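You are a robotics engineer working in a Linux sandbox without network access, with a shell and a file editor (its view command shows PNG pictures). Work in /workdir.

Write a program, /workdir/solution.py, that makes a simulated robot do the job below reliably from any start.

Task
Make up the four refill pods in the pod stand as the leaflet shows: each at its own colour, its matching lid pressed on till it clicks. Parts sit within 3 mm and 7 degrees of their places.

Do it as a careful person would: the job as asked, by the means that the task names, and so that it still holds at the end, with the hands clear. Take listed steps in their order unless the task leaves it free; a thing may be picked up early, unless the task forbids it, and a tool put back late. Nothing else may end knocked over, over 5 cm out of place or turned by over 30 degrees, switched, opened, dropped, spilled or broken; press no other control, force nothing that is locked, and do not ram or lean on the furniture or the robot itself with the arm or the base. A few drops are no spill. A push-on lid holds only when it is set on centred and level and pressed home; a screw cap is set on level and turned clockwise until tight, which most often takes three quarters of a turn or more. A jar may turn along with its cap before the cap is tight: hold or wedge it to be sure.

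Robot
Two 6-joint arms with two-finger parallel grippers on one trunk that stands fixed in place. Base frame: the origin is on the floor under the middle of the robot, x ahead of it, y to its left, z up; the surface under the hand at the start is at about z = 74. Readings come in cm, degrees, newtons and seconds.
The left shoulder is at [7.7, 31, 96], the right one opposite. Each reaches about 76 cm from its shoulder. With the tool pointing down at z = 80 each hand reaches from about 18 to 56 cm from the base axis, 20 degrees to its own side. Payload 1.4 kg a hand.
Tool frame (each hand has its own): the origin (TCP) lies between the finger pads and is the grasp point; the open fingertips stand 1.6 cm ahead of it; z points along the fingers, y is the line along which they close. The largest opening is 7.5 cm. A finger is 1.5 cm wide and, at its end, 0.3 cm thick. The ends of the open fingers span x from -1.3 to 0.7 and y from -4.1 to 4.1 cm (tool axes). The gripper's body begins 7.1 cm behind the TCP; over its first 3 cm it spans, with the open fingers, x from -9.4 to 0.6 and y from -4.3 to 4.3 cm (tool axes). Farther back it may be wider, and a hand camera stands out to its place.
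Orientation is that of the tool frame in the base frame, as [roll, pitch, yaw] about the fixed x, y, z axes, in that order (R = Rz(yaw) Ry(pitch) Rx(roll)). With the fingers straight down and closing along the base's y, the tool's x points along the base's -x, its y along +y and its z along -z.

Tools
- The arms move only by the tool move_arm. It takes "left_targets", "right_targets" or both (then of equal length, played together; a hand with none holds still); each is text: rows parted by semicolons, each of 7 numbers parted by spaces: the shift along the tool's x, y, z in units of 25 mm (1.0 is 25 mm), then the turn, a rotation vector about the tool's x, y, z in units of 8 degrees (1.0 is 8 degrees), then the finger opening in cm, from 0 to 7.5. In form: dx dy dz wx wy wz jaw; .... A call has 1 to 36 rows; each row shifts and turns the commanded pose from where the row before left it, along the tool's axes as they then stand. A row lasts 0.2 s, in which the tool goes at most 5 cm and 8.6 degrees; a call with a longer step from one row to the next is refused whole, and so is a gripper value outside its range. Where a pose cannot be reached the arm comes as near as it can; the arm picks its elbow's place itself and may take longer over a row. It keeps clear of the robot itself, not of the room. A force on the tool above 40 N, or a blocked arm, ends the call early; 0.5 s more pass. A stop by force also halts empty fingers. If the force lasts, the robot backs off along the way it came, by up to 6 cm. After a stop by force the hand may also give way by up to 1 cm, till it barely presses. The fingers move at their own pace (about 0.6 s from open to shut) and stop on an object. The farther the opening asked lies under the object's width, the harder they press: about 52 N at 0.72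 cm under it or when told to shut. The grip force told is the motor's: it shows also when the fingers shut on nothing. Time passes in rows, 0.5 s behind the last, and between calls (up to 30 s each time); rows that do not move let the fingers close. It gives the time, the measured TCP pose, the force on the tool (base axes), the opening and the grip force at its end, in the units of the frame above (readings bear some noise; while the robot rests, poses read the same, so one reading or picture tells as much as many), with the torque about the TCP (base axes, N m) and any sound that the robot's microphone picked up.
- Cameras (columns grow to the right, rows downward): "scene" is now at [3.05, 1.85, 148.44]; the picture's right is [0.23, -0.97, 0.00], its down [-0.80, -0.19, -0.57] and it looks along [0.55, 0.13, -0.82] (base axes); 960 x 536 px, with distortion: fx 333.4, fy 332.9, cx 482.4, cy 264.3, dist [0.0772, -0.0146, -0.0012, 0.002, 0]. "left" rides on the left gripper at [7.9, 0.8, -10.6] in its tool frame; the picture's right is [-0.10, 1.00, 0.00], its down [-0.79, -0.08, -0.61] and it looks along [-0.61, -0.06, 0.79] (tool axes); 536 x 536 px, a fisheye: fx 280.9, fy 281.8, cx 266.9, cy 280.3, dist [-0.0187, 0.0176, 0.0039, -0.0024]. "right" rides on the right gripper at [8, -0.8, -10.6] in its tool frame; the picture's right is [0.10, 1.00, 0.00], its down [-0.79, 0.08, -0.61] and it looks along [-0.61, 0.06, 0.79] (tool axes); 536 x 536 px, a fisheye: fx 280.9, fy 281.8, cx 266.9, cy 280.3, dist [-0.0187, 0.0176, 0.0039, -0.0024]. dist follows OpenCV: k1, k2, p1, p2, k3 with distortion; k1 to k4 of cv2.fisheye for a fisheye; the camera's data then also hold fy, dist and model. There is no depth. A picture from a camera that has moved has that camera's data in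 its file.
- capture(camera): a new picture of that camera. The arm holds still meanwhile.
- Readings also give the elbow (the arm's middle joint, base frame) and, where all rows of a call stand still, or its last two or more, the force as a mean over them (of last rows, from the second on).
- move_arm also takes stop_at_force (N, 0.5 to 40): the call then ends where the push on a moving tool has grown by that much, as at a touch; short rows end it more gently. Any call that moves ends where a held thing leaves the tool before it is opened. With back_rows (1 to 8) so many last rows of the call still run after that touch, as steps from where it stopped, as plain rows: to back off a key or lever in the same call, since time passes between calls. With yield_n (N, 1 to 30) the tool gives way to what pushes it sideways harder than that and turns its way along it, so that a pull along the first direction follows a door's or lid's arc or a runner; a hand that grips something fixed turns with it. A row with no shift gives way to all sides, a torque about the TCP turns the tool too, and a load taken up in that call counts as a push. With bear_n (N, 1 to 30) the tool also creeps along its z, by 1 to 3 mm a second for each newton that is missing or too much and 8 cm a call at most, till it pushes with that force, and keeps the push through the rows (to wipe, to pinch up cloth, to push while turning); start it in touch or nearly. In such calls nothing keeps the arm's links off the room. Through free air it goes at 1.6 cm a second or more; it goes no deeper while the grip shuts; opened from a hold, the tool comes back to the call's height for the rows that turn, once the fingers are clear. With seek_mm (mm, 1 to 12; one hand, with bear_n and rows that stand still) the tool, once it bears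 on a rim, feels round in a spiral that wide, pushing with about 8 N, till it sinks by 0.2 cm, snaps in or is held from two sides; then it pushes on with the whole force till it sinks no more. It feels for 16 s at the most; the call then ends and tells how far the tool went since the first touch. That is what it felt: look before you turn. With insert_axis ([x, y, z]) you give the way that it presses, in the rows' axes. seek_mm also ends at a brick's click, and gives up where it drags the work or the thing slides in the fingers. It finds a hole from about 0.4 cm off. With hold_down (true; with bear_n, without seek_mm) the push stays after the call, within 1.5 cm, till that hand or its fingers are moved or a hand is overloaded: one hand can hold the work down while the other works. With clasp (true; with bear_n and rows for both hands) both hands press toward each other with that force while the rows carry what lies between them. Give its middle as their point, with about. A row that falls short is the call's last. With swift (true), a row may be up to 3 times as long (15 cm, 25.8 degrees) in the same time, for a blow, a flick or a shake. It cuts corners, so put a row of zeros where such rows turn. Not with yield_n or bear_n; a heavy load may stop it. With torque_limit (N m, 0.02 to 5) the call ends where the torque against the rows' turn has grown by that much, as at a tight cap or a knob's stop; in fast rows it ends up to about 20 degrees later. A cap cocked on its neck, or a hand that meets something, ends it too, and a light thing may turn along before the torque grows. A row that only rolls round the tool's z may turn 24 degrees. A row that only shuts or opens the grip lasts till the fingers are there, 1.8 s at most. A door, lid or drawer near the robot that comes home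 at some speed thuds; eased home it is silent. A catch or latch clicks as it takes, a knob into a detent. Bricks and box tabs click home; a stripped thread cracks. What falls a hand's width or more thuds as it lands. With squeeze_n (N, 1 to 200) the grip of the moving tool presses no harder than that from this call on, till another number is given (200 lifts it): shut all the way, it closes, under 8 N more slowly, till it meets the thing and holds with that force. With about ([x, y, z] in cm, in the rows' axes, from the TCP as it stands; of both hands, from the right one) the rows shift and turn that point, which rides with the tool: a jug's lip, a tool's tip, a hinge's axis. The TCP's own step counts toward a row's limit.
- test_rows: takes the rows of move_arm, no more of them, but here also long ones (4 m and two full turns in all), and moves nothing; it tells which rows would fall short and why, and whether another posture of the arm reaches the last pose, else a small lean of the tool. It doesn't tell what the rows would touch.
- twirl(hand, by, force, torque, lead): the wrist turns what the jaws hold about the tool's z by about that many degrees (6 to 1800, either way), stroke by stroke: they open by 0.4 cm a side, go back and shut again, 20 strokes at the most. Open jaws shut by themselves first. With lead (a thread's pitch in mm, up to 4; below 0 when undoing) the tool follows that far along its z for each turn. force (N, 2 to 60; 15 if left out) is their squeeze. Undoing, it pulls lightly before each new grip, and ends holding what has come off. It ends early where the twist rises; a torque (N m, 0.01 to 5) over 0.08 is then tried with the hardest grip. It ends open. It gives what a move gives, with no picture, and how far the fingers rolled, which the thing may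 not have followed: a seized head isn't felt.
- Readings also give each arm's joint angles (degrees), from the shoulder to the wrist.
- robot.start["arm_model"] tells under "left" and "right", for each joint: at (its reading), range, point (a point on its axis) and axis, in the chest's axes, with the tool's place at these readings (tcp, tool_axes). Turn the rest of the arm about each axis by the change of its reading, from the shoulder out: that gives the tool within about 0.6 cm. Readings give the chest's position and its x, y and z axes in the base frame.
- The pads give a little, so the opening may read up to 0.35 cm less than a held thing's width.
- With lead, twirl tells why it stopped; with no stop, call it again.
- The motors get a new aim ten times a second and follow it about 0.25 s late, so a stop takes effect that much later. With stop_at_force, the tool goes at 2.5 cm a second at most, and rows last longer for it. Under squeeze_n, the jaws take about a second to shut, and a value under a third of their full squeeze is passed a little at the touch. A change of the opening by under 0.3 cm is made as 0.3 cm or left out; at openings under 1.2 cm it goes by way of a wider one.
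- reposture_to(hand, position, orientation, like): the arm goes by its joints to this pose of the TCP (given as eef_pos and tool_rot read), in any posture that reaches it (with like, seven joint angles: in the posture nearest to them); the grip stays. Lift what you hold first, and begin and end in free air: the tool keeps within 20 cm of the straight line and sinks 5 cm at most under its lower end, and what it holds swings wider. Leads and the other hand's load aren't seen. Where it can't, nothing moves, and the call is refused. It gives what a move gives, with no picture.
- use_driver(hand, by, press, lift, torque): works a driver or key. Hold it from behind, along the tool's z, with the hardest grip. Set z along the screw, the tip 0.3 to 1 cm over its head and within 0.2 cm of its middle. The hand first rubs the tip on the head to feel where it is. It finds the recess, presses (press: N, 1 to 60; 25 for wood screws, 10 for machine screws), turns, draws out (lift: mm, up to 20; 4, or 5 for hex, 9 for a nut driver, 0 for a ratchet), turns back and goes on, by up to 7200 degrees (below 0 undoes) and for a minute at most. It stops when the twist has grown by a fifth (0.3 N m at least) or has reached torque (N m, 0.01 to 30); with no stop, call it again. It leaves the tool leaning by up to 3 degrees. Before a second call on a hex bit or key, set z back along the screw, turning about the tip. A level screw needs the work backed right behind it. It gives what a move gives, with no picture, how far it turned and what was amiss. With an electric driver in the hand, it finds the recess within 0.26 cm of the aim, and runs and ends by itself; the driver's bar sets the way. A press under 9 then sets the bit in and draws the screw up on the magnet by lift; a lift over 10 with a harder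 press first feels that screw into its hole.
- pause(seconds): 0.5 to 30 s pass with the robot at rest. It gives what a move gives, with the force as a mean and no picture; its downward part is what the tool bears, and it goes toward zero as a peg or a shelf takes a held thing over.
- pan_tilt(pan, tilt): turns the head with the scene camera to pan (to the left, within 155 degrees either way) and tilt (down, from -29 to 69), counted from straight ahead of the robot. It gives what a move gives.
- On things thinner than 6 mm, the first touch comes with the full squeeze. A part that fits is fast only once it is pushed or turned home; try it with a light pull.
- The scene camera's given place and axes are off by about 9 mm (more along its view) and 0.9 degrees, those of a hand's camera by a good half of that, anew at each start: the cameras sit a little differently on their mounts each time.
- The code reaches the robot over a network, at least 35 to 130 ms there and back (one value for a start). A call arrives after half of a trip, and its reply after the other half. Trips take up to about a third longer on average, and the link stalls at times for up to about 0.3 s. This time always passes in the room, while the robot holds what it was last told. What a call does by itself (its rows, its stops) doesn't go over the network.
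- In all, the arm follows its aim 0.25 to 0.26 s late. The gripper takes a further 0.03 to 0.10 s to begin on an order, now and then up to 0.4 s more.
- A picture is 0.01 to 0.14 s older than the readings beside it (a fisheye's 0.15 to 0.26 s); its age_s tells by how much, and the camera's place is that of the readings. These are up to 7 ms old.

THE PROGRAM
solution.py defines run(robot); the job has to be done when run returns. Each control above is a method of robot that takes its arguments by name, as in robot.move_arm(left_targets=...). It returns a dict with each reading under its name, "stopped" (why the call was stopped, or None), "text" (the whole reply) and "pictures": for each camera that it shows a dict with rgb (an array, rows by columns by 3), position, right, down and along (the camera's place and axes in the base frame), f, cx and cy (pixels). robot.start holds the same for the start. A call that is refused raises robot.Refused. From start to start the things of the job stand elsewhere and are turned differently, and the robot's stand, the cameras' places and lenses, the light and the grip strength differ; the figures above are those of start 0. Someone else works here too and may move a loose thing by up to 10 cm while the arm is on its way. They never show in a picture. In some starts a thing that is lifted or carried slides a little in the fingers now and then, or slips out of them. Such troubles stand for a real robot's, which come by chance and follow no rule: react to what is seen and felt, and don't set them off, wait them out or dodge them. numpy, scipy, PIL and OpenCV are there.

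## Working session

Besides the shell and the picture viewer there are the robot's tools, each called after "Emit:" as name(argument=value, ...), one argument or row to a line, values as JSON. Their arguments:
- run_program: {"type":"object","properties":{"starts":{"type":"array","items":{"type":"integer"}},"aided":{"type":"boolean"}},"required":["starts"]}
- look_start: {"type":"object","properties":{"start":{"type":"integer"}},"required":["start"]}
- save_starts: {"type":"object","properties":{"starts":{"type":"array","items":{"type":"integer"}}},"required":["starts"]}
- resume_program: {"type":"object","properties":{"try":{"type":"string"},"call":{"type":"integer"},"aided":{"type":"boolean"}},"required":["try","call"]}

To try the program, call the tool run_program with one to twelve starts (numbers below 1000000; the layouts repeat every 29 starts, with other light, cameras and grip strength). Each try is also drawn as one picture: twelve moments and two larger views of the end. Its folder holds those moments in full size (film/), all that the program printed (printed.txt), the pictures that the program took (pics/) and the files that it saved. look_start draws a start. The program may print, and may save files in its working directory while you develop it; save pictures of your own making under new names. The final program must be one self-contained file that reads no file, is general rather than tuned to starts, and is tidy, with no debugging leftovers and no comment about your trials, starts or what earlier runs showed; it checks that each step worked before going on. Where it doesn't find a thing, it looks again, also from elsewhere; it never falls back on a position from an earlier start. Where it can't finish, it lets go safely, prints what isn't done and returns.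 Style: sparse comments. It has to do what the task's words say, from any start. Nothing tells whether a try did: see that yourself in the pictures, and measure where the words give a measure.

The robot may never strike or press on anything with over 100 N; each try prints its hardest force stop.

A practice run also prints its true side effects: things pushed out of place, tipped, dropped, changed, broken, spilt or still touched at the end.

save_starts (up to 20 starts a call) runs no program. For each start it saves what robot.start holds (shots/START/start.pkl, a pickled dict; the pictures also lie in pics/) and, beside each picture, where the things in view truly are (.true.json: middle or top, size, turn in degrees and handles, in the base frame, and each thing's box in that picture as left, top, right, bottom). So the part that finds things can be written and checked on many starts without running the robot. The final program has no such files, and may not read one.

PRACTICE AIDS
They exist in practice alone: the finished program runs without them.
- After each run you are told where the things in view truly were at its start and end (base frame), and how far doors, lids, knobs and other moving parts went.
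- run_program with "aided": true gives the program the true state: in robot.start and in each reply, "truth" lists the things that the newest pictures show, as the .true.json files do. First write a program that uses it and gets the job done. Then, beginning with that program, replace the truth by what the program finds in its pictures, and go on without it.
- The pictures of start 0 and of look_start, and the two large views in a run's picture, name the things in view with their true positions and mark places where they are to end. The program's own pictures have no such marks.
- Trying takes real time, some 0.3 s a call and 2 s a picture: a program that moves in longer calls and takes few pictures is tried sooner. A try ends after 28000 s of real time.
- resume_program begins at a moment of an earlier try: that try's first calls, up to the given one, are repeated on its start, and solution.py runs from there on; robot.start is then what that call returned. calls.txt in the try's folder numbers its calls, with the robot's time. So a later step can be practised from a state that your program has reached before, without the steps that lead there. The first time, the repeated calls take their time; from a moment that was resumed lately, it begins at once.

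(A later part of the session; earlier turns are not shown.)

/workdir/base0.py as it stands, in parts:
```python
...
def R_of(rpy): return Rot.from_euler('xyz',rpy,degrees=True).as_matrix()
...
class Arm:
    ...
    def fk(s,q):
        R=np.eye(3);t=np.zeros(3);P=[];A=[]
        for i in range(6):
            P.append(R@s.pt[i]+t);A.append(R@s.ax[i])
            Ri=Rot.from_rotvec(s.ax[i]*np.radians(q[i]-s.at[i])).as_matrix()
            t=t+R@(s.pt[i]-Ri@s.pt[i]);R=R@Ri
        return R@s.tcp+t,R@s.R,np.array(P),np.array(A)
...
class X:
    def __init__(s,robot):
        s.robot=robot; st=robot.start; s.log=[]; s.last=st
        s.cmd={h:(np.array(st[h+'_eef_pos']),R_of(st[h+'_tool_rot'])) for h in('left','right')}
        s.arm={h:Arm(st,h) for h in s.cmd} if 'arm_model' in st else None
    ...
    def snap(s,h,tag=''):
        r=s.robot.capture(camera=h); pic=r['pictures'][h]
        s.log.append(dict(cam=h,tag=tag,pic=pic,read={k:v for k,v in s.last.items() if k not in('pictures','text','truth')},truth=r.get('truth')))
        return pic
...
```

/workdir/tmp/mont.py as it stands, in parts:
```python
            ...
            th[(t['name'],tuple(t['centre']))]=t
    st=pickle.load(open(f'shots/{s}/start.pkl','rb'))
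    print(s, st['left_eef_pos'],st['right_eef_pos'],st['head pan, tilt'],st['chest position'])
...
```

```bash
cd /workdir; ls runs/005_start1; cat > vis0.py <<'E'
import numpy as np, cv2, pickle
from scipy.spatial.transform import Rotation as Rot
from scipy.ndimage import map_coordinates
class Cam:
    def __init__(s,pic):
        s.p=np.array(pic['position'],float); R=np.array([pic['right'],pic['down'],pic['along']],float).T
        s.R=Rot.from_matrix(R).as_matrix()
        s.f=np.array([pic['f'],pic.get('fy',pic['f'])]); s.c=np.array([pic['cx'],pic['cy']]); s.k=np.array(pic['dist']); s.fish=pic['model']=='fisheye'
        s.rgb=pic['rgb']
    def projc(s,X):
        k=s.k
        if s.fish:
            r=np.hypot(X[...,0],X[...,1])+1e-12; t=np.arctan2(r,X[...,2]); t2=t*t
            d=t*(1+t2*(k[0]+t2*(k[1]+t2*(k[2]+t2*k[3]))))
            return X[...,:2]*(d/r)[...,None]*s.f+s.c
        x=X[...,0]/X[...,2];y=X[...,1]/X[...,2];r2=x*x+y*y;g=1+r2*(k[0]+r2*(k[1]+r2*k[4]))
        return np.stack([x*g+2*k[2]*x*y+k[3]*(r2+2*x*x),y*g+k[2]*(r2+2*y*y)+2*k[3]*x*y],-1)*s.f+s.c
    def proj(s,P): return s.projc((np.asarray(P)-s.p)@s.R)
def circle(c,r,z,n=48):
    a=np.arange(n)*2*np.pi/n
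    return np.stack([c[0]+r*np.cos(a),c[1]+r*np.sin(a),np.full(n,z)],-1)
def holes(t,sp=7.6):
    u=np.array([np.cos(np.radians(t['yaw'])),np.sin(np.radians(t['yaw']))])
    return [np.array(t['centre'][:2])+u*sp*k for k in(-1.5,-.5,.5,1.5)]
def draw(im,uv,sc,col=(0,255,255)):
    for u in uv.reshape(-1,2):
        if np.all(np.abs(u)<3000): cv2.circle(im,tuple(np.round(((u+.5)*sc-.5)*16).astype(int)),12,col,-1,cv2.LINE_AA,4)
def big(rgb,sc): return cv2.resize(rgb[...,::-1].copy(),None,fx=sc,fy=sc,interpolation=cv2.INTER_CUBIC)
E
cat > tmp/ov.py <<'E'
import sys; sys.path.insert(0,'.')
from vis0 import *
L=pickle.load(open(sys.argv[1]+'/log.pkl','rb')); T=L['start']['truth']
ims=[]
for i in map(int,sys.argv[2:]):
    e=L['log'][i]; c=Cam(e['pic']); im=big(c.rgb,1.3)
    for t in T:
        if t['name']=='pod stand':
            for h in holes(t): draw(im,c.proj(circle(h,2.3,77.6)),1.3)
        else:
            r,z={'pod cup':(2.1,77.9),'coffee basket':(1.85,78.2),'spreader disc':(1.55,74.55),'pod lid':(2.5,76.7)}[t['name']]
            draw(im,c.proj(circle(t['centre'],r,z,24)),1.3)
    ims.append(im[100:500])
cv2.imwrite('tmp/a.png',np.vstack([np.hstack(ims[i:i+2]) for i in range(0,len(ims),2)]))
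E
python3 tmp/ov.py runs/005_start1 4 7 14 15 20 31
```

```text
calls.txt
film
film.png
log.pkl
pics
printed.txt
solution.py
```

View /workdir/tmp/a.png

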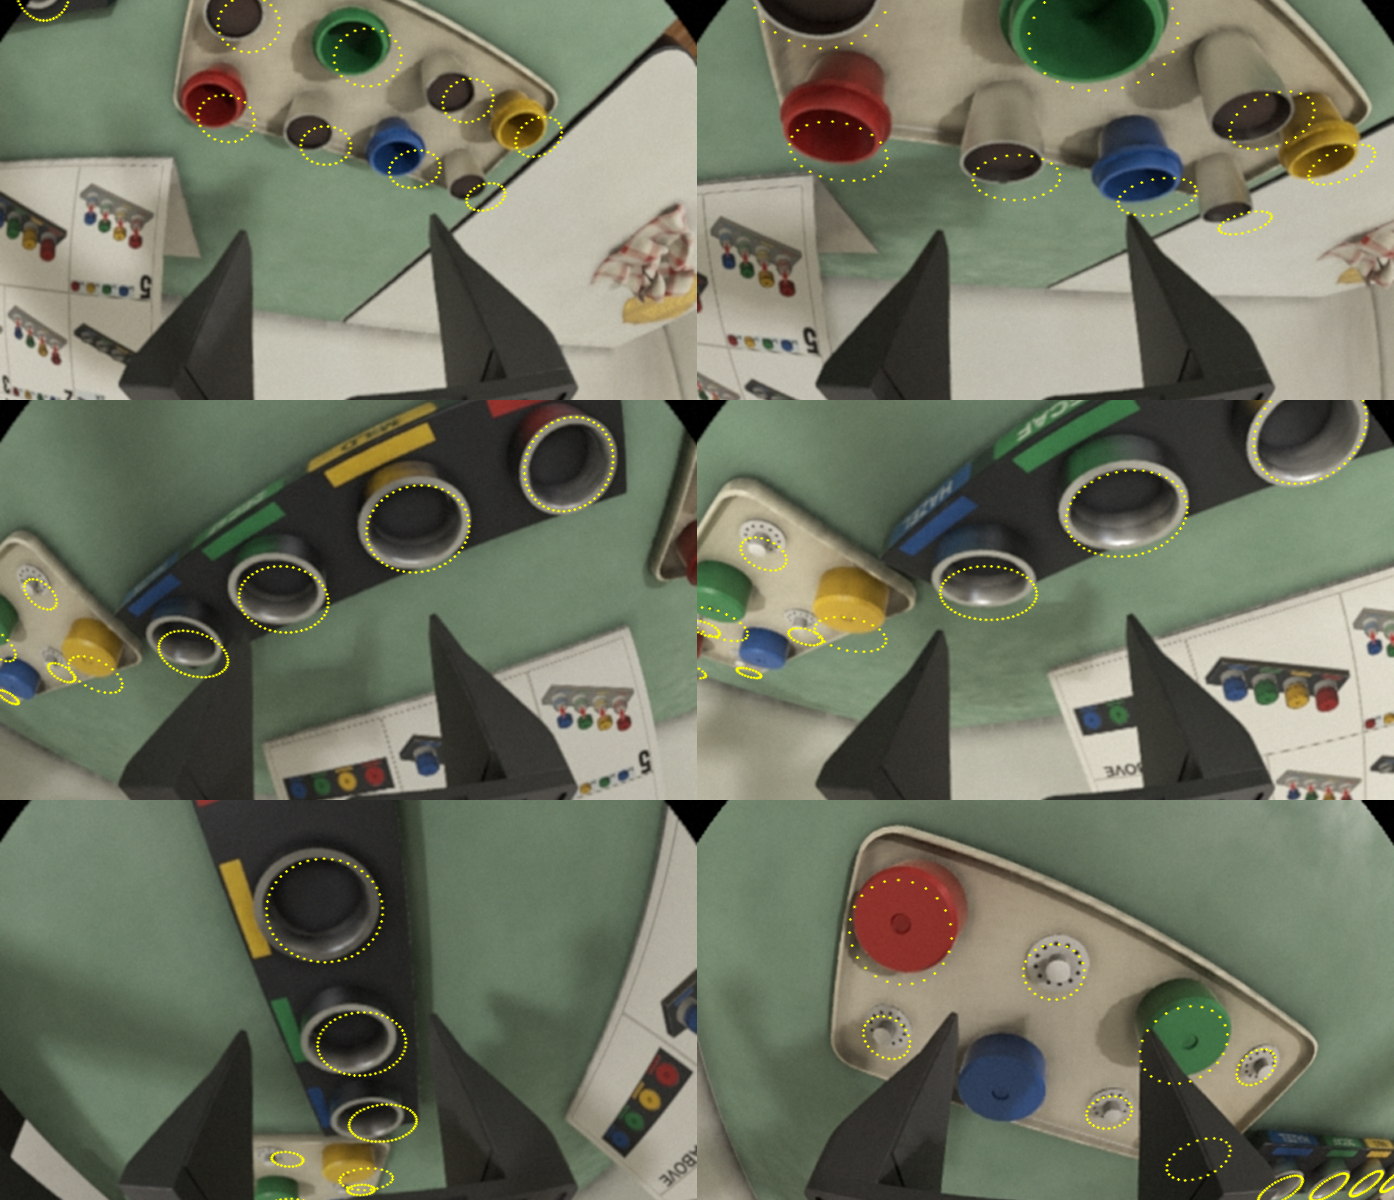

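```bash
cd /workdir; cat > ba.py <<'E'
from vis0 import *
from scipy.optimize import least_squares
import sys
G=dict(sp=7.8,ring_o=2.45,ring_i=2.05,ring_z=77.6,cup_i=2.0,cup_z=77.9,bas_i=1.7,bas_z=78.2,disc_o=1.55,disc_z=74.6,lid_r=2.55,lid_z0=74.4,lid_z1=76.6)
def gray(c): return np.sqrt(c.rgb.astype(np.float32).mean(2))
def finger_mask(c):
    g=c.rgb.astype(np.float32); m=((g.max(2)-g.min(2))<0.16*g.max(2)+4)&(g.max(2)<100)
    return m
def feats(T,G,cp,N=40):
    out=[]
    for ti,t in enumerate(T):
        c=t['centre'];n=t['name']
        if n=='pod stand':
            for h in holes(t,G['sp']):
                out.append((ti,h,G['ring_o'],G['ring_z'],-1,'all')); out.append((ti,h,G['ring_i'],G['ring_z'],1,'all'))
        elif n=='pod cup': out.append((ti,c,G['cup_i'],G['cup_z'],1,'all'))
        elif n=='coffee basket': out.append((ti,c,G['bas_i'],G['bas_z'],1,'all'))
        elif n=='spreader disc': out.append((ti,c,G['disc_o'],G['disc_z'],-1,'all'))
        elif n=='pod lid':
            out.append((ti,c,G['lid_r'],G['lid_z0'],2,'near')); out.append((ti,c,G['lid_r'],G['lid_z1'],2,'far'))
    a=np.arange(N)*2*np.pi/N; D=np.stack([np.cos(a),np.sin(a),0*a],-1)
    P=[];pol=[];ok=[];Ds=[];ID=[]
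    for ti,c,r,z,p,w in out:
        X=np.array([c[0],c[1],z])+r*D; v=((cp-X)*D).sum(1)
        P.append(X);Ds.append(D);pol.append(np.full(N,p));ID.append(np.full(N,ti)); ok.append(np.ones(N,bool) if w=='all' else v>0.5 if w=='near' else v<-.5)
    return map(np.concatenate,(P,Ds,pol,ok,ID))
def pose(c,c0,x):
    dR=Rot.from_rotvec(np.radians(x[3:])).as_matrix(); piv=c0[0]+c0[1][:,2]*13
    c.R=dR@c0[1]; c.p=piv+dR@(c0[0]-piv)+x[:3]
def normals(c,P,D):
    Tn=np.stack([-D[:,1],D[:,0],0*D[:,0]],-1); uv=c.proj(P); t=c.proj(P+Tn*.01)-uv; n=np.stack([t[:,1],-t[:,0]],-1); n/=np.linalg.norm(n,axis=1)[:,None]
    n*=np.sign(((c.proj(P+D*.01)-uv)*n).sum(1))[:,None]
    return uv,n
def measure(c,P,D,pol,ok,w):
    uv,n=normals(c,P,D); s=np.arange(-w-1,w+1.01,.5); U=uv[:,None]+s[None,:,None]*n[:,None]
    g=map_coordinates(c.g,[U[...,1],U[...,0]],order=1,mode='nearest'); sat=map_coordinates(c.sat,[U[...,1],U[...,0]],order=1,mode='nearest')
    g=np.where((pol==2)[:,None],-sat,g*pol[:,None]); d=(g[:,2:]-g[:,:-2])
    k=np.argmax(d[:,1:-1],1)+1; i=np.arange(len(k)); a,b,e=d[i,k-1],d[i,k],d[i,k+1]
    off=s[k+1]+.25*(a-e)/np.minimum(a-2*b+e,-1e-6)
    good=ok&(b>.35)&(b>=a)&(b>=e)&(np.linalg.norm(uv-c.c,axis=1)<250)&(uv[:,1]<400)&(np.linalg.norm(P-c.p,axis=1)<32)
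    return uv+off[:,None]*n,n,good
def prep(c):
    f=c.rgb.astype(np.float32); c.g=cv2.GaussianBlur(np.sqrt(f.mean(2)),(0,0),.7); c.sat=cv2.GaussianBlur((f.max(2)-f.min(2))/14,(0,0),.7)
def fit(e,T,G,x=None):
    c=Cam(e['pic']);prep(c);c0=(c.p.copy(),c.R.copy())
    P,D,pol,ok,ID=feats(T,G,c.p)
    if x is None:
        gs=cv2.GaussianBlur(c.g,(0,0),1.2); gx=cv2.Sobel(gs,cv2.CV_32F,1,0)/8; gy=cv2.Sobel(gs,cv2.CV_32F,0,1)/8
        uv,n=normals(c,P,D); m=ok&(pol!=2)&(np.linalg.norm(uv-c.c,axis=1)<230)&(np.linalg.norm(P-c.p,axis=1)<30)
        def sc(x):
            pose(c,c0,x); u=np.clip(np.round(c.proj(P[m])).astype(int),0,535)
            return np.tanh(3*pol[m]*(gx[u[:,1],u[:,0]]*n[m,0]+gy[u[:,1],u[:,0]]*n[m,1])).sum()
        from scipy.optimize import differential_evolution as de
        x=de(lambda x:-sc(x),[(-1.5,1.5)]*3+[(-7,7)]*3,seed=0,popsize=14,maxiter=70,polish=False,tol=0).x
    for w in (4,3,2,1.5,1.5):
        pose(c,c0,x); q,n,good=measure(c,P,D,pol,ok,w)
        def res(x): pose(c,c0,x); return np.r_[((c.proj(P[good])-q[good])*n[good]).sum(1),x[:3]*.1,x[3:]*.02]
        r=least_squares(res,x,loss='cauchy',f_scale=.5); x=r.x
    pose(c,c0,x)
    return dict(c=c,c0=c0,x=x,q=q,n=n,good=good,res=r.fun[:-6],e=e)
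if __name__=='__main__':
    out=[]
    for d in sys.argv[1:]:
        L=pickle.load(open(d+'/log.pkl','rb')); T=L['start']['truth']; F=[]
        for i,e in enumerate(L['log']):
            if e['cam']=='scene':continue
            f=fit(e,T,G); F.append(f)
            print(i,e['cam'],f['x'].round(2),f['good'].sum(),np.median(np.abs(f['res'])).round(2),np.round(e['read'][e['cam']+'_joint angles']))
        pickle.dump([f['x'] for f in F],open(d+'/x.pkl','wb'))
E
time python3 ba.py runs/005_start1 runs/005_start7
```

```text
0 left [-1.27  1.07  0.3   0.67 -5.02  2.28] 131 0.32 [-29.  28.   0.  83.  60.  90.  -0.]
1 left [-1.1   1.02  0.35  0.62 -4.53  2.01] 133 0.27 [-29.  28.   0.  83.  60.  90.  -0.]
2 left [-1.18  1.02  0.36  0.72 -4.79  2.16] 132 0.27 [-29.  28.   0.  82.  60.  90.  -0.]
3 left [-1.24  1.03  0.32  0.61 -4.96  2.06] 131 0.25 [-29.  28.   0.  83.  60.  90.   0.]
4 left [-0.76  1.01  0.71  0.46 -2.91  2.25] 266 0.42 [-28.  38.   0.  68.  55.  90.  -0.]
5 left [-0.54  0.8   0.45  1.42 -3.02  2.61] 253 0.34 [-26.  43.   0.  74.  53.  90.   0.]
6 left [-0.66  0.83  0.74  0.39 -2.96  2.25] 265 0.38 [-25.  34.   0. 100.  22.  90.  -0.]
7 left [-0.7   0.43  0.86  0.31 -2.98  1.92] 281 0.35 [-27.  43.   0.  87.  15.  90.  -0.]
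8 left [-0.84  0.91  0.75  0.79 -2.77  2.49] 278 0.4 [-40.  43.   0.  85.  24.  80. -19.]
9 left [-0.26  0.83  0.51  0.74 -2.94  2.05] 316 0.46 [-27.  45.   0.  76.  48.  78. -49.]
10 left [-0.59  0.46  0.61  1.13 -2.55  2.29] 243 0.4 [-27.  45.   0.  77.  46.  99.  39.]
11 left [-0.6   1.06  0.39  1.18 -2.95  2.32] 265 0.42 [-26.  52.   0.  47.  81.  90.   0.]
12 left [ 1.68  0.62  0.44 -2.11  4.02  2.43] 271 0.53 [13. 34.  0. 74. 58. 90. -0.]
13 left [ 0.92  0.38  0.14 -1.33  2.52  2.36] 269 0.54 [13. 53.  0. 55. 72. 90. -0.]
14 left [ 0.14  0.11  0.5  -0.17 -0.94  2.76] 246 0.6 [13. 38.  0. 87. 40. 90.  0.]
15 left [ 0.01  0.1   0.56 -1.97 -2.02  1.24] 198 0.4 [22. 37.  0. 96. 18. 90.  0.]
16 left [-0.35  0.27  0.9  -0.45 -2.73  2.54] 295 0.56 [  3.  23.   0. 117.  10.  90.   0.]
17 left [-0.1  -0.08  0.42 -0.02 -1.65  3.11] 240 0.49 [ 23.  46.   0.  76.  43. 103.  39.]
18 left [ 0.25  0.35  0.13 -1.84 -3.27  1.57] 169 0.39 [  2.  31.   0. 102.  31.  77. -39.]
19 left [ 0.13  0.14  0.56 -1.11  0.94  2.28] 182 0.38 [11. 44.  0. 80. 52. 99. 67.]
20 left [ 0.25 -0.01  0.25 -1.3  -2.72  2.9 ] 209 0.67 [ 15.  44.   0.  80.  53.  81. -68.]
21 left [ 1.03  0.53  0.55 -2.1   2.52  2.3 ] 243 0.55 [13. 30.  0. 85. 45. 90. -1.]
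22 left [ 0.75 -0.17  0.75 -4.56 -1.92  8.2 ] 95 0.44 [36. 32.  0. 82. 41. 90.  0.]
23 left [-0.28  0.17  0.98 -1.48 -1.64  2.36] 157 0.3 [ 38.  34.   0. 102.   9.  90.   0.]
24 left [ 0.  0.  0. -0. -0. -0.] 0 nan [  0.   5.   0. 106.  60.  90.   0.]
25 left [-0.  0.  0.  0. -0. -0.] 0 nan [-32.  12.   0.  98.  70.  90.   0.]
26 right [  4.62   0.65   0.33 -13.59   7.97   0.89] 26 0.44 [24. 29.  0. 81. 60. 90.  0.]
27 right [ -2.34  -2.89  -2.92  -0.75 -20.82   2.49] 26 0.25 [24. 29.  0. 81. 60. 90.  0.]
28 right [ -0.42  -1.93  -1.51  -4.43 -11.47  -3.33] 33 0.36 [24. 29.  0. 81. 60. 90.  0.]
29 right [ -1.01  -3.84  -6.3    8.32 -25.4    6.21] 34 0.46 [24. 29.  0. 81. 60. 90.  0.]
30 right [-1.06 -1.19  0.56 -1.82  2.19 -3.86] 41 0.34 [22. 43.  0. 73. 55. 90.  0.]
31 right [-0.28 -0.72 -0.72  0.88  0.08  1.72] 54 0.56 [18. 46.  0. 79. 55. 90.  0.]
32 right [-0.34 -1.93 -1.04  6.97 -5.58  3.69] 49 0.36 [28. 41.  0. 91. 34. 90.  0.]
33 right [-2.18 -1.43  0.53  0.47 -7.01 -4.13] 77 0.54 [25. 40.  0. 95. 15. 90.  0.]
34 right [ 0.09 -0.25  0.33 -0.14 -1.07  0.65] 117 0.25 [15. 38.  0. 97. 21. 99. 20.]
35 right [-1.14 -1.68  1.42 -1.78  4.18 -1.47] 50 0.56 [ 24.  37.   0.  94.  39. 101.  49.]
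36 right [ 0.78 -0.72 -1.2   4.11  0.74  4.16] 45 0.44 [ 23.  36.   0.  95.  37.  81. -39.]
37 right [ 0.06  0.13  0.33 -0.01 -2.3  -0.06] 224 0.32 [35. 37.  0. 85. 28. 90. -0.]
38 right [ 0.04 -1.06 -1.14  2.83 -3.27  0.01] 36 0.47 [42. 38.  0. 81. 51. 90. -0.]
0 left [ 0.38  0.27 -0.38 -3.04 -0.12 -1.81] 158 0.22 [-6. 22.  0. 90. 58. 90. -0.]
1 left [ 0.44  0.28 -0.37 -3.19  0.1  -2.  ] 155 0.2 [-6. 22.  0. 91. 57. 90. -0.]
2 left [ 0.35  0.15 -0.47 -2.79 -0.56 -1.72] 149 0.21 [-6. 22.  0. 90. 58. 90. -0.]
3 left [ 0.37  0.21 -0.39 -3.02 -0.31 -1.86] 161 0.25 [-6. 22.  0. 90. 57. 90. -0.]
4 left [ 0.33  0.28 -0.31 -2.78 -0.31 -2.38] 302 0.37 [-8. 32.  0. 77. 51. 90. -0.]
5 left [ 0.41  0.4  -0.29 -3.27 -0.21 -1.67] 297 0.32 [-5. 39.  0. 80. 50. 90. -0.]
6 left [ 0.44  0.38 -0.4  -2.21  0.21 -2.25] 275 0.32 [ -5.  30.   0. 106.  20.  90.  -0.]
7 left [ 0.45  0.38 -0.32 -1.76  0.45 -2.76] 234 0.4 [-10.  38.   0.  96.  12.  90.  -0.]
8 left [ 0.56  0.15 -0.26 -1.8  -0.79 -2.18] 272 0.37 [-22.  32.   0. 103.  16.  79. -19.]
9 left [ 0.52 -0.16 -0.27 -3.67 -0.72 -1.64] 214 0.36 [ -7.  41.   0.  85.  44.  78. -49.]
10 left [ 0.18  0.44 -0.29 -3.09  0.44 -1.88] 234 0.39 [-8. 40.  0. 86. 42. 99. 39.]
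11 left [ 0.34  0.51 -0.39 -3.84 -0.69 -1.09] 252 0.33 [-5. 46.  0. 59. 75. 90.  0.]
12 left [ 0.94 -1.1  -0.69  3.39  3.99 -2.2 ] 278 0.36 [33. 47.  0. 52. 66. 90.  0.]
13 left [ 0.5  -0.07 -0.45  1.16  3.26 -2.49] 219 0.38 [33. 49.  0. 69. 47. 90.  0.]
14 left [ 0.57  0.3  -0.49  0.96  2.57 -3.12] 128 0.27 [26. 48.  0. 77. 26. 90.  0.]
15 left [ 0.56  0.08 -0.64  0.76  1.9  -2.5 ] 227 0.33 [ 42.  30.   0. 107.  13.  90.  -0.]
16 left [ 0.62  0.58 -0.92 -0.67  0.67 -1.71] 142 0.33 [ 27.  60.   0.  50.  54. 102.  39.]
17 left [ 0.49  0.01 -0.44 -0.06  2.91 -1.75] 159 0.32 [ 40.  39.   0.  89.  37.  77. -39.]
18 left [ 0.37  0.74 -0.76  0.77  2.76 -2.17] 195 0.48 [32. 55.  0. 59. 62. 99. 68.]
19 left [ 0.21 -0.23 -0.54  1.47  3.31 -0.63] 172 0.36 [ 35.  55.   0.  59.  62.  81. -68.]
20 left [ 0.78 -0.75 -0.57  2.95  3.85 -2.7 ] 246 0.35 [33. 41.  0. 67. 52. 90. -1.]
21 left [ 1.57 -2.39 -0.99 -2.95  5.85 -5.71] 30 0.24 [46. 70.  0. 36. 39. 90.  0.]
22 left [-0.  0.  0.  0. -0. -0.] 0 nan [  0.   5.   0. 105.  60.  90.   0.]
23 left [-0.  0.  0.  0. -0. -0.] 0 nan [-32.  12.   0.  98.  70.  90.  -0.]
24 right [ 2.02 -2.52 -0.47 -3.02  1.87  0.63] 29 0.39 [ 2. 33.  0. 75. 62. 90.  0.]
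25 right [ 0.21 -4.27 -0.59  1.95 -4.99  1.63] 23 0.29 [ 2. 33.  0. 74. 62. 90. -0.]
26 right [ 1.15 -3.57 -0.1  -0.14 -1.27  1.08] 24 0.31 [ 2. 33.  0. 75. 62. 90. -0.]
27 right [ -1.93  -1.5   -2.78  -7.32 -16.37  -2.05] 31 0.3 [ 2. 33.  0. 75. 62. 90. -0.]
28 right [ 1.05  3.06  0.29 -3.28 -4.03  0.07] 38 0.32 [ 1. 48.  0. 63. 59. 90. -0.]
29 right [ 0.17 -0.88 -0.22 -2.96  2.73 -6.49] 41 0.28 [-4. 54.  0. 64. 62. 90. -0.]
30 right [-0.28 -1.38 -0.24 -3.72  2.15 -0.51] 30 0.35 [ 7. 41.  0. 90. 34. 90.  0.]
31 right [ 0.15 -1.2  -0.99 -4.07  1.68 -4.21] 26 0.35 [ 6. 42.  0. 92. 16. 90.  0.]
32 right [-0.47  0.15 -0.7  -0.95  2.32 -4.45] 37 0.17 [-4. 46.  0. 83. 28. 99. 19.]
33 right [ 0.27 -0.22  0.47  3.16 -2.11 -7.22] 53 0.32 [  2.  41.   0.  88.  42. 101.  49.]
34 right [ 0.35 -1.03 -0.91 -0.69 -0.26 -4.62] 42 0.4 [  2.  40.   0.  88.  39.  80. -39.]
35 right [ 0.97 -0.58 -0.72  0.41  3.21 -3.09] 49 0.25 [16. 34.  0. 92. 25. 90. -0.]
36 right [ 0.78  0.56  0.97 -5.08  0.44  4.41] 134 0.52 [20. 30.  0. 94. 46. 90. -0.]
numpy/_core/fromnumeric.py:3860: RuntimeWarning: Mean of empty slice.
  return _methods._mean(a, axis=axis, dtype=dtype,
numpy/_core/_methods.py:144: RuntimeWarning: invalid value encountered in scalar divide
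  ret = ret.dtype.type(ret / rcount)

real	3m8.993s
user	3m7.100s
sys	0m0.539s
```

```bash
cd /workdir; cat > ba2.py <<'E'
from ba import *
import copy
from scipy.sparse import lil_matrix
import warnings; warnings.simplefilter('ignore')
use={'runs/005_start1':list(range(0,22))+[23,34,37],'runs/005_start7':list(range(0,21))}
V=[];TT={}
for d,idx in use.items():
    L=pickle.load(open(d+'/log.pkl','rb')); TT[d]=L['start']['truth']; xs=pickle.load(open(d+'/x.pkl','rb'))
    for i in idx: V.append([d,L['log'][i],xs[i],i])
keys=[k for k in G if k not in('ring_z','cup_z','lid_z0')]
G['sp']=7.6
def Tm(d,dy):
    T=copy.deepcopy(TT[d]); T[0]['yaw']+=dy; return T
dy=np.zeros(2); ds=list(use)
for rnd in range(4):
    F=[fit(e,Tm(d,dy[ds.index(d)]),G,x) for d,e,x,i in V]
    ng=len(keys)+2
    def res(p):
        g=dict(G);g.update(zip(keys,p)); out=[]; Ts={d:Tm(d,p[len(keys)+j]) for j,d in enumerate(ds)}
        PP={d:list(feats(Ts[d],g,np.zeros(3)))[0] for d in ds}
        for j,f in enumerate(F):
            x=p[ng+6*j:ng+6*j+6]; pose(f['c'],f['c0'],x); m=f['good']
            out.append(((f['c'].proj(PP[V[j][0]][m])-f['q'][m])*f['n'][m]).sum(1))
        return np.concatenate(out)
    p0=np.r_[[G[k] for k in keys],dy,np.concatenate([f['x'] for f in F])]
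    for it in range(8):
        r=res(p0); J=np.zeros((len(r),len(p0))); ends=np.cumsum([0]+[f['good'].sum() for f in F])
        for k in range(ng): p=p0.copy();p[k]+=1e-4;J[:,k]=(res(p)-r)/1e-4
        for k in range(6):
            p=p0.copy();p[ng+k::6]+=1e-4;dd=(res(p)-r)/1e-4
            for j in range(len(F)): J[ends[j]:ends[j+1],ng+6*j+k]=dd[ends[j]:ends[j+1]]
        w=1/(1+(r/.4)**2); p0=p0-np.linalg.solve((J.T*w)@J+1e-2*np.eye(len(p0)),(J.T*w)@r)
    G.update(zip(keys,p0)); dy=p0[len(keys):ng]
    for j in range(len(F)): V[j][2]=p0[ng+6*j:ng+6*j+6]
    print({k:round(float(v),3) for k,v in G.items()},dy.round(2),np.median(np.abs(r)).round(3))
pickle.dump((G,[(d,i,x) for d,e,x,i in V]),open('tmp/ba2.pkl','wb'))
for (d,e,x,i),f in zip(V,F):
    h=e['cam']; Rt=Rot.from_euler('xyz',e['read'][h+'_tool_rot'],degrees=True).as_matrix(); pt=np.array(e['read'][h+'_eef_pos'])
    c=f['c']; pose(c,f['c0'],x); dR=c.R@f['c0'][1].T; tcp=c.p+dR@(pt-f['c0'][0])
    print(i,h[0],'base',(tcp-pt).round(2),x[3:].round(1),'tool',(Rt.T@(tcp-pt)).round(2),(Rt.T@x[3:]).round(1),np.median(np.abs(f['res'])).round(2),np.round(e['read'][h+'_joint angles'])[[0,1,3,4,5,6]].astype(int))
E
time python3 ba2.py
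```

```text
{'sp': 7.765, 'ring_o': 2.565, 'ring_i': 2.129, 'ring_z': 77.6, 'cup_i': 1.946, 'cup_z': 77.9, 'bas_i': 1.698, 'bas_z': 78.178, 'disc_o': 1.56, 'disc_z': 74.609, 'lid_r': 2.504, 'lid_z0': 74.4, 'lid_z1': 76.611} [-0.03  0.21] 0.226
{'sp': 7.797, 'ring_o': 2.578, 'ring_i': 2.142, 'ring_z': 77.6, 'cup_i': 1.945, 'cup_z': 77.9, 'bas_i': 1.697, 'bas_z': 78.177, 'disc_o': 1.559, 'disc_z': 74.62, 'lid_r': 2.504, 'lid_z0': 74.4, 'lid_z1': 76.615} [-0.03  0.22] 0.241
{'sp': 7.798, 'ring_o': 2.578, 'ring_i': 2.142, 'ring_z': 77.6, 'cup_i': 1.944, 'cup_z': 77.9, 'bas_i': 1.697, 'bas_z': 78.177, 'disc_o': 1.559, 'disc_z': 74.621, 'lid_r': 2.506, 'lid_z0': 74.4, 'lid_z1': 76.614} [-0.03  0.24] 0.243
{'sp': 7.798, 'ring_o': 2.578, 'ring_i': 2.142, 'ring_z': 77.6, 'cup_i': 1.944, 'cup_z': 77.9, 'bas_i': 1.697, 'bas_z': 78.178, 'disc_o': 1.559, 'disc_z': 74.62, 'lid_r': 2.505, 'lid_z0': 74.4, 'lid_z1': 76.614} [-0.03  0.24] 0.244
0 l base [-1.11  0.98  0.22] [ 1.  -4.8  2.3] tool [ 0.45  1.4  -0.31] [ 1.  -4.7 -2.5] 0.22 [-29  28  83  60  90   0]
1 l base [-0.47  0.82  0.47] [ 1.4 -2.4  2.2] tool [-0.06  0.94 -0.46] [-0.4 -2.8 -2.2] 0.28 [-29  28  83  60  90   0]
2 l base [-0.53  0.79  0.51] [ 1.5 -2.6  2.4] tool [-0.01  0.95 -0.51] [-0.5 -3.  -2.3] 0.26 [-29  28  82  60  90   0]
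3 l base [-0.53  0.81  0.49] [ 1.4 -2.5  2.3] tool [-0.01  0.96 -0.5 ] [-0.4 -2.9 -2.3] 0.3 [-29  28  83  60  90   0]
4 l base [-0.63  0.96  0.65] [ 0.7 -2.6  2.3] tool [-0.11  1.15 -0.65] [-0.2 -2.6 -2.4] 0.28 [-28  38  68  55  90   0]
5 l base [-0.49  0.85  0.47] [ 1.2 -2.6  2.4] tool [-0.01  0.98 -0.47] [-0.4 -2.9 -2.4] 0.27 [-26  43  74  53  90   0]
6 l base [-0.6   0.84  0.7 ] [ 0.5 -2.8  2.3] tool [-0.12  1.01 -0.71] [-0.2 -2.7 -2.4] 0.31 [-25  34 100  22  90   0]
7 l base [-0.67  0.44  0.85] [ 0.3 -2.9  2. ] tool [-0.16  0.7  -0.92] [-0.3 -2.7 -2.2] 0.26 [-27  43  87  15  90   0]
8 l base [-0.76  0.94  0.71] [ 0.8 -2.7  2.4] tool [ 0.01  1.13 -0.83] [-1.1 -2.8 -2.2] 0.31 [-40  43  85  24  80 -19]
9 l base [-0.21  0.82  0.48] [ 0.8 -2.8  2.2] tool [ 0.36  0.68 -0.6 ] [-2.3 -2.3 -1.6] 0.25 [-27  45  76  48  78 -49]
10 l base [-0.53  0.59  0.51] [ 1.  -2.7  2.1] tool [-0.46  0.71 -0.41] [ 1.4 -2.  -2.5] 0.34 [-27  45  77  46  99  39]
11 l base [-0.49  0.94  0.29] [ 1.7 -2.8  2.6] tool [ 0.03  1.06 -0.28] [-0.3 -3.3 -2.6] 0.29 [-26  52  47  81  90   0]
12 l base [-0.2   0.12  0.61] [-0.5 -2.9  2.3] tool [ 0.06  0.07 -0.65] [-0.7 -2.9 -2.1] 0.29 [13 34 74 58 90  0]
13 l base [-0.11  0.15  0.32] [ 0.  -3.4  2.3] tool [ 0.14  0.12 -0.33] [-0.8 -3.3 -2.3] 0.23 [13 53 55 72 90  0]
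14 l base [-0.19  0.23  0.56] [-0.3 -3.2  2.4] tool [ 0.08  0.18 -0.6 ] [-1.  -3.2 -2.2] 0.2 [13 38 87 40 90  0]
15 l base [-0.31  0.1   0.83] [-1.2 -2.6  2.2] tool [-0.12 -0.03 -0.88] [-1.  -2.9 -2. ] 0.18 [22 37 96 18 90  0]
16 l base [-0.39  0.42  0.85] [-0.6 -3.3  2.3] tool [-0.07  0.4  -0.94] [-0.7 -3.3 -2.3] 0.23 [  3  23 117  10  90   0]
17 l base [-0.51 -0.02  0.65] [-0.8 -3.4  2.2] tool [ 0.25  0.13 -0.78] [ 1.  -3.  -2.7] 0.25 [ 23  46  76  43 103  39]
18 l base [-0.06  0.46  0.65] [ 0.  -3.3  2.6] tool [ 0.11  0.3  -0.73] [-3.  -2.4 -1.7] 0.24 [  2  31 102  31  77 -39]
19 l base [-0.31  0.14  0.55] [-0.2 -3.1  2.4] tool [-0.04  0.33 -0.56] [ 2.3 -1.6 -2.9] 0.2 [11 44 80 52 99 67]
20 l base [0.21 0.13 0.54] [-0.4 -3.4  2.7] tool [ 0.02  0.22 -0.55] [-3.7 -0.8 -2.1] 0.25 [ 15  44  80  53  81 -68]
21 l base [-0.27  0.1   0.65] [-0.6 -3.   2.2] tool [ 0.05  0.03 -0.71] [-0.8 -3.  -2. ] 0.28 [13 30 85 45 90 -1]
23 l base [-0.23  0.1   0.88] [-1.7 -2.   2.3] tool [-0.3  -0.06 -0.86] [-1.2 -2.6 -2. ] 0.19 [ 38  34 102   9  90   0]
34 r base [ 0.1  -0.27  0.34] [-0.  -1.   0.7] tool [-0.26 -0.26 -0.26] [-0.4 -1.  -0.6] 0.24 [15 38 97 21 99 20]
37 r base [0.16 0.12 0.38] [-0.1 -1.7  0.3] tool [-0.37  0.01 -0.23] [ 0.7 -1.3 -0.8] 0.18 [35 37 85 28 90  0]
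0 l base [ 0.36  0.35 -0.39] [-3.4 -0.2 -1.9] tool [-0.32  0.31  0.45] [3.7 0.1 1.4] 0.16 [-6 22 90 58 90  0]
1 l base [ 0.39  0.31 -0.43] [-3.4 -0.2 -2.1] tool [-0.34  0.28  0.5 ] [3.7 0.1 1.5] 0.11 [-6 22 91 57 90  0]
2 l base [ 0.33  0.32 -0.4 ] [-3.4 -0.5 -2.1] tool [-0.29  0.29  0.45] [ 3.7 -0.1  1.5] 0.13 [-6 22 90 58 90  0]
3 l base [ 0.36  0.31 -0.38] [-3.4 -0.4 -2.1] tool [-0.31  0.27  0.44] [ 3.7 -0.   1.5] 0.14 [-6 22 90 57 90  0]
4 l base [ 0.44  0.26 -0.32] [-2.8  0.1 -2.4] tool [-0.34  0.19  0.46] [3.4 0.5 1.3] 0.24 [-8 32 77 51 90  0]
5 l base [ 0.45  0.36 -0.29] [-3.2  0.1 -1.6] tool [-0.42  0.32  0.37] [3.4 0.4 1. ] 0.26 [-5 39 80 50 90  0]
6 l base [ 0.45  0.36 -0.41] [-2.2  0.2 -2.2] tool [-0.26  0.32  0.58] [2.9 0.4 1.1] 0.26 [ -5  30 106  20  90   0]
7 l base [ 0.48  0.38 -0.37] [-1.8  0.2 -2.7] tool [-0.23  0.29  0.61] [2.9 0.5 1.2] 0.32 [-10  38  96  12  90   0]
8 l base [ 0.62  0.12 -0.29] [-1.8 -0.7 -2.1] tool [-0.39  0.12  0.56] [ 2.6 -0.7  0.9] 0.25 [-22  32 103  16  79 -19]
9 l base [ 0.56 -0.19 -0.29] [-3.7 -0.6 -1.6] tool [-0.45  0.24  0.43] [ 2.7 -3.   0.9] 0.25 [ -7  41  85  44  78 -49]
10 l base [ 0.2   0.4  -0.23] [-3.1  1.  -1.8] tool [-0.36  0.12  0.33] [1.8 3.  1.4] 0.27 [-8 40 86 42 99 39]
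11 l base [ 0.45  0.46 -0.36] [-3.7 -0.2 -1.1] tool [-0.49  0.41  0.36] [3.8 0.1 1.1] 0.23 [-5 46 59 75 90  0]
12 l base [ 0.43  0.36 -0.45] [-2.   1.9 -2.2] tool [-0.04  0.54  0.47] [3.2 0.5 1.4] 0.12 [33 47 52 66 90  0]
13 l base [ 0.41  0.32 -0.43] [-2.2  1.8 -2.2] tool [-0.05  0.49  0.46] [3.3 0.3 1.4] 0.27 [33 49 69 47 90  0]
14 l base [ 0.55  0.57 -0.5 ] [-1.2  1.5 -2.7] tool [0.04 0.75 0.56] [2.9 0.8 1.4] 0.34 [26 48 77 26 90  0]
15 l base [ 0.41  0.36 -0.48] [-0.9  1.6 -2.8] tool [0.18 0.55 0.45] [2.9 0.6 1.5] 0.23 [ 42  30 107  13  90   0]
16 l base [ 0.39  0.69 -0.47] [-1.8  2.1 -2.4] tool [-0.35  0.59  0.62] [2.  2.5 1.8] 0.28 [ 27  60  50  54 102  39]
17 l base [ 0.28  0.13 -0.44] [-2.5  1.8 -1.8] tool [0.23 0.3  0.38] [ 2.6 -2.2  1. ] 0.38 [ 40  39  89  37  77 -39]
18 l base [ 0.16  0.8  -0.31] [-1.3  3.3 -1.5] tool [-0.55  0.55  0.4 ] [-0.7  3.4  1.6] 0.28 [32 55 59 62 99 68]
19 l base [ 0.05  0.06 -0.59] [-3.1  2.  -1. ] tool [0.17 0.04 0.57] [ 1.4 -3.5  0.8] 0.3 [ 35  55  59  62  81 -68]
20 l base [ 0.41  0.34 -0.51] [-1.8  1.8 -2.5] tool [0.03 0.51 0.53] [3.2 0.5 1.5] 0.2 [33 41 67 52 90 -1]
real	0m48.165s
user	0m51.286s
sys	0m0.921s
```

```bash
cd /workdir; cat > ba3.py <<'E'
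from ba import *
from base0 import Arm,R_of
G,V=pickle.load(open('tmp/ba2.pkl','rb'))
np.set_printoptions(suppress=True,linewidth=150)
for d in ['runs/005_start1','runs/005_start7']:
    L=pickle.load(open(d+'/log.pkl','rb')); arm=Arm(L['start'],'left'); D=[]
    for dd,i,x in V:
        e=L['log'][i] if dd==d else None
        if e is None or e['cam']!='left' or i<4: continue
        c=Cam(e['pic']); c0=(c.p.copy(),c.R.copy()); pose(c,c0,x)
        Rt=R_of(e['read']['left_tool_rot']); pt=np.array(e['read']['left_eef_pos'])
        q=np.array(e['read']['left_joint angles'])[[0,1,3,4,5,6]]; p,R,P,A=arm.fk(q)
        dR=c.R@c0[1].T; tcp=c.p+dR@(pt-c0[0])
        D.append((i,tcp-pt,np.radians(x[3:]),Rt,pt,P,A,q))
    def design(Rt,pt,P,A,q,mode):
        J=np.vstack([np.cross(A,pt-P).T,A.T])
        M=np.zeros((6,6));M[:3,:3]=Rt;M[3:,3:]=Rt
        cols=[J,M]
        if mode>=1:
            for k in (1,2,3):
                arm_=sum(m*np.cross(c-P[k],[0,0,-1])@A[k] for m,c in [(1.,(P[1]+P[2])/2),(1.,(P[2]+P[3])/2),(1,(P[5]+P[4])/2)][k-1:])/50
                cols.append(J[:,k:k+1]*arm_)
        if mode>=2: cols.append(np.eye(6))
        return np.hstack(cols)
    for mode in (0,1,2):
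        W=np.diag([1,1,1,15,15,15]); Am=np.vstack([W@design(*x[3:],mode) for x in D]); b=np.concatenate([W@np.r_[x[1],x[2]] for x in D])
        sig=np.r_[[.04]*6,[.4]*3,[.01]*3,[.02]*3,[.5]*3,[.01]*3][:Am.shape[1]]
        p=np.linalg.solve(Am.T@Am/.05**2+np.diag(1/sig**2),Am.T@b/.05**2); r=(b-Am@p).reshape(-1,6); r[:,3:]*=57.3/15
        print(d,mode,'dq',np.degrees(p[:6]).round(1),'mount',p[6:9].round(2),np.degrees(p[9:12]).round(1),np.degrees(p[12:15]).round(1),p[15:].round(2),'rms',r.std(0).round(2))
        if mode==1: print(r.round(2).T)
E
python3 ba3.py
```

```text
runs/005_start1 0 dq [-0.2 -2.7  3.4 -3.3  0.   1.9] mount [ 0.26  0.48 -0.03] [-0.5 -0.3 -0.2] [] [] rms [0.12 0.39 0.14 0.39 0.23 0.18]
runs/005_start1 1 dq [-0.2 -5.1  3.9 -3.4  0.1  1.9] mount [0.29 0.47 0.1 ] [-0.5 -0.3 -0.2] [ 1.3 -0.5  1.1] [] rms [0.1  0.4  0.04 0.38 0.27 0.18]
[[-0.24 -0.12 -0.09 -0.19 -0.32 -0.11 -0.14 -0.31 -0.1  -0.22 -0.07 -0.22 -0.01 -0.36 -0.04 -0.03 -0.22 -0.11 -0.26]
 [ 0.58  0.46  0.51  0.08  0.55  0.2   0.48  0.47 -0.42 -0.34 -0.32 -0.49 -0.09 -0.39 -0.11  0.03 -0.32 -0.46 -0.53]
 [ 0.06 -0.02 -0.05 -0.01 -0.06 -0.06 -0.04 -0.05  0.09 -0.02 -0.02  0.01  0.02  0.06  0.01  0.03  0.01  0.06 -0.04]
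 [-0.58 -0.22 -0.56 -0.36 -0.45 -0.26 -0.44 -0.01  0.18  0.12  0.35  0.43  0.11  0.29  0.38 -0.03  0.5   0.24  0.76]
 [ 0.13 -0.1   0.17 -0.06 -0.34 -0.3  -0.2  -0.54  0.16 -0.6  -0.3  -0.05  0.12 -0.7  -0.27 -0.42 -0.61  0.09 -0.01]
 [-0.06  0.09 -0.05 -0.27  0.12 -0.2  -0.28  0.3  -0.09 -0.03  0.02 -0.06  0.04 -0.14  0.28  0.08  0.39 -0.16  0.11]]
runs/005_start1 2 dq [-0.   0.  -0.6 -2.4  0.3  1.9] mount [ 0.03  0.41 -0.35] [-0.5  0.  -0.2] [0.1 0.7 1.6] [-1.11  0.08  0.28 -0.   -0.02  0.  ] rms [0.06 0.1  0.03 0.11 0.17 0.19]
runs/005_start7 0 dq [-1.7  1.2 -1.3  1.2 -4.  -2.6] mount [-0.36 -0.04  0.11] [-0.3 -0.6  0.3] [] [] rms [0.13 0.18 0.08 0.2  0.21 0.21]
runs/005_start7 1 dq [-1.7  1.7 -1.8  1.2 -4.  -2.6] mount [-0.37 -0.04  0.11] [-0.3 -0.7  0.3] [-0.3  0.6  1.1] [] rms [0.13 0.18 0.07 0.21 0.2  0.21]
[[ 0.14  0.13  0.07  0.21  0.31  0.22  0.11  0.17 -0.06 -0.08  0.03 -0.12  0.04 -0.03 -0.11 -0.03 -0.1 ]
 [-0.15  0.04  0.04 -0.19 -0.25 -0.19 -0.14  0.16  0.12  0.09  0.14  0.38 -0.03  0.34  0.16  0.14  0.13]
 [ 0.04  0.09 -0.05  0.06 -0.02  0.08  0.15  0.03 -0.04 -0.01 -0.05 -0.11  0.04 -0.13  0.03 -0.05 -0.1 ]
 [-0.24 -0.06 -0.06 -0.31  0.16 -0.02 -0.26 -0.08  0.02 -0.13  0.11 -0.03 -0.35  0.17  0.46  0.35 -0.02]
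 [-0.14 -0.13 -0.16 -0.15  0.13 -0.06  0.08 -0.35 -0.04 -0.14  0.25 -0.02 -0.24 -0.25  0.33 -0.48 -0.04]
 [-0.13  0.14  0.19  0.04  0.38  0.08 -0.05  0.11 -0.16 -0.19 -0.07 -0.16 -0.45  0.15 -0.14  0.32 -0.22]]
runs/005_start7 2 dq [-1.1  0.3 -0.1  1.1 -4.  -2.3] mount [-0.35  0.04  0.15] [-0.5 -0.5  0.2] [ 0.  -0.2  0.7] [ 0.5   0.4  -0.15 -0.   -0.01  0.  ] rms [0.03 0.08 0.07 0.19 0.17 0.21]
```

```bash
cd /workdir; python3 - <<'E'
import cv2,numpy as np
ims=[]
for s in range(0,28):
    h='left' if s%2 else 'right'
    im=cv2.imread(f'shots/{s}/pics/000_{h}.png')[170:430,90:450]
    im=cv2.resize(im,None,fx=.9,fy=.9,interpolation=cv2.INTER_AREA)
    cv2.putText(im,str(s),(5,20),0,0.6,(0,0,255),2); ims.append(im)
ims=ims[:25]
cv2.imwrite('tmp/a.png',np.vstack([np.hstack(ims[i:i+5]) for i in range(0,25,5)]))
import pickle
for s in range(0,29,3):
    st=pickle.load(open(f'shots/{s}/start.pkl','rb'))
    print(s,[(round(p['f']),round(p['cx']),round(p['cy']),p['rgb'].shape[:2],np.round(p['dist'],3).tolist()) for k,p in st['pictures'].items() if k!='scene'], st['pictures']['scene']['f'])
E
```

```text
0 [(281, 267, 280, (536, 536), [-0.019, 0.018, 0.004, -0.002]), (281, 267, 280, (536, 536), [-0.019, 0.018, 0.004, -0.002])] 333.4
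3 [(281, 267, 280, (536, 536), [-0.019, 0.018, 0.004, -0.002]), (281, 267, 280, (536, 536), [-0.019, 0.018, 0.004, -0.002])] 433.7
6 [(281, 267, 280, (536, 536), [-0.019, 0.018, 0.004, -0.002]), (281, 267, 280, (536, 536), [-0.019, 0.018, 0.004, -0.002])] 350.2
9 [(281, 267, 280, (536, 536), [-0.019, 0.018, 0.004, -0.002]), (281, 267, 280, (536, 536), [-0.019, 0.018, 0.004, -0.002])] 396.3
12 [(281, 267, 280, (536, 536), [-0.019, 0.018, 0.004, -0.002]), (281, 267, 280, (536, 536), [-0.019, 0.018, 0.004, -0.002])] 331.1
15 [(281, 267, 280, (536, 536), [-0.019, 0.018, 0.004, -0.002]), (281, 267, 280, (536, 536), [-0.019, 0.018, 0.004, -0.002])] 395.5
18 [(281, 267, 280, (536, 536), [-0.019, 0.018, 0.004, -0.002]), (281, 267, 280, (536, 536), [-0.019, 0.018, 0.004, -0.002])] 413.3
21 [(281, 267, 280, (536, 536), [-0.019, 0.018, 0.004, -0.002]), (281, 267, 280, (536, 536), [-0.019, 0.018, 0.004, -0.002])] 364.2
24 [(281, 267, 280, (536, 536), [-0.019, 0.018, 0.004, -0.002]), (281, 267, 280, (536, 536), [-0.019, 0.018, 0.004, -0.002])] 370.5
27 [(281, 267, 280, (536, 536), [-0.019, 0.018, 0.004, -0.002]), (281, 267, 280, (536, 536), [-0.019, 0.018, 0.004, -0.002])] 342.2
```

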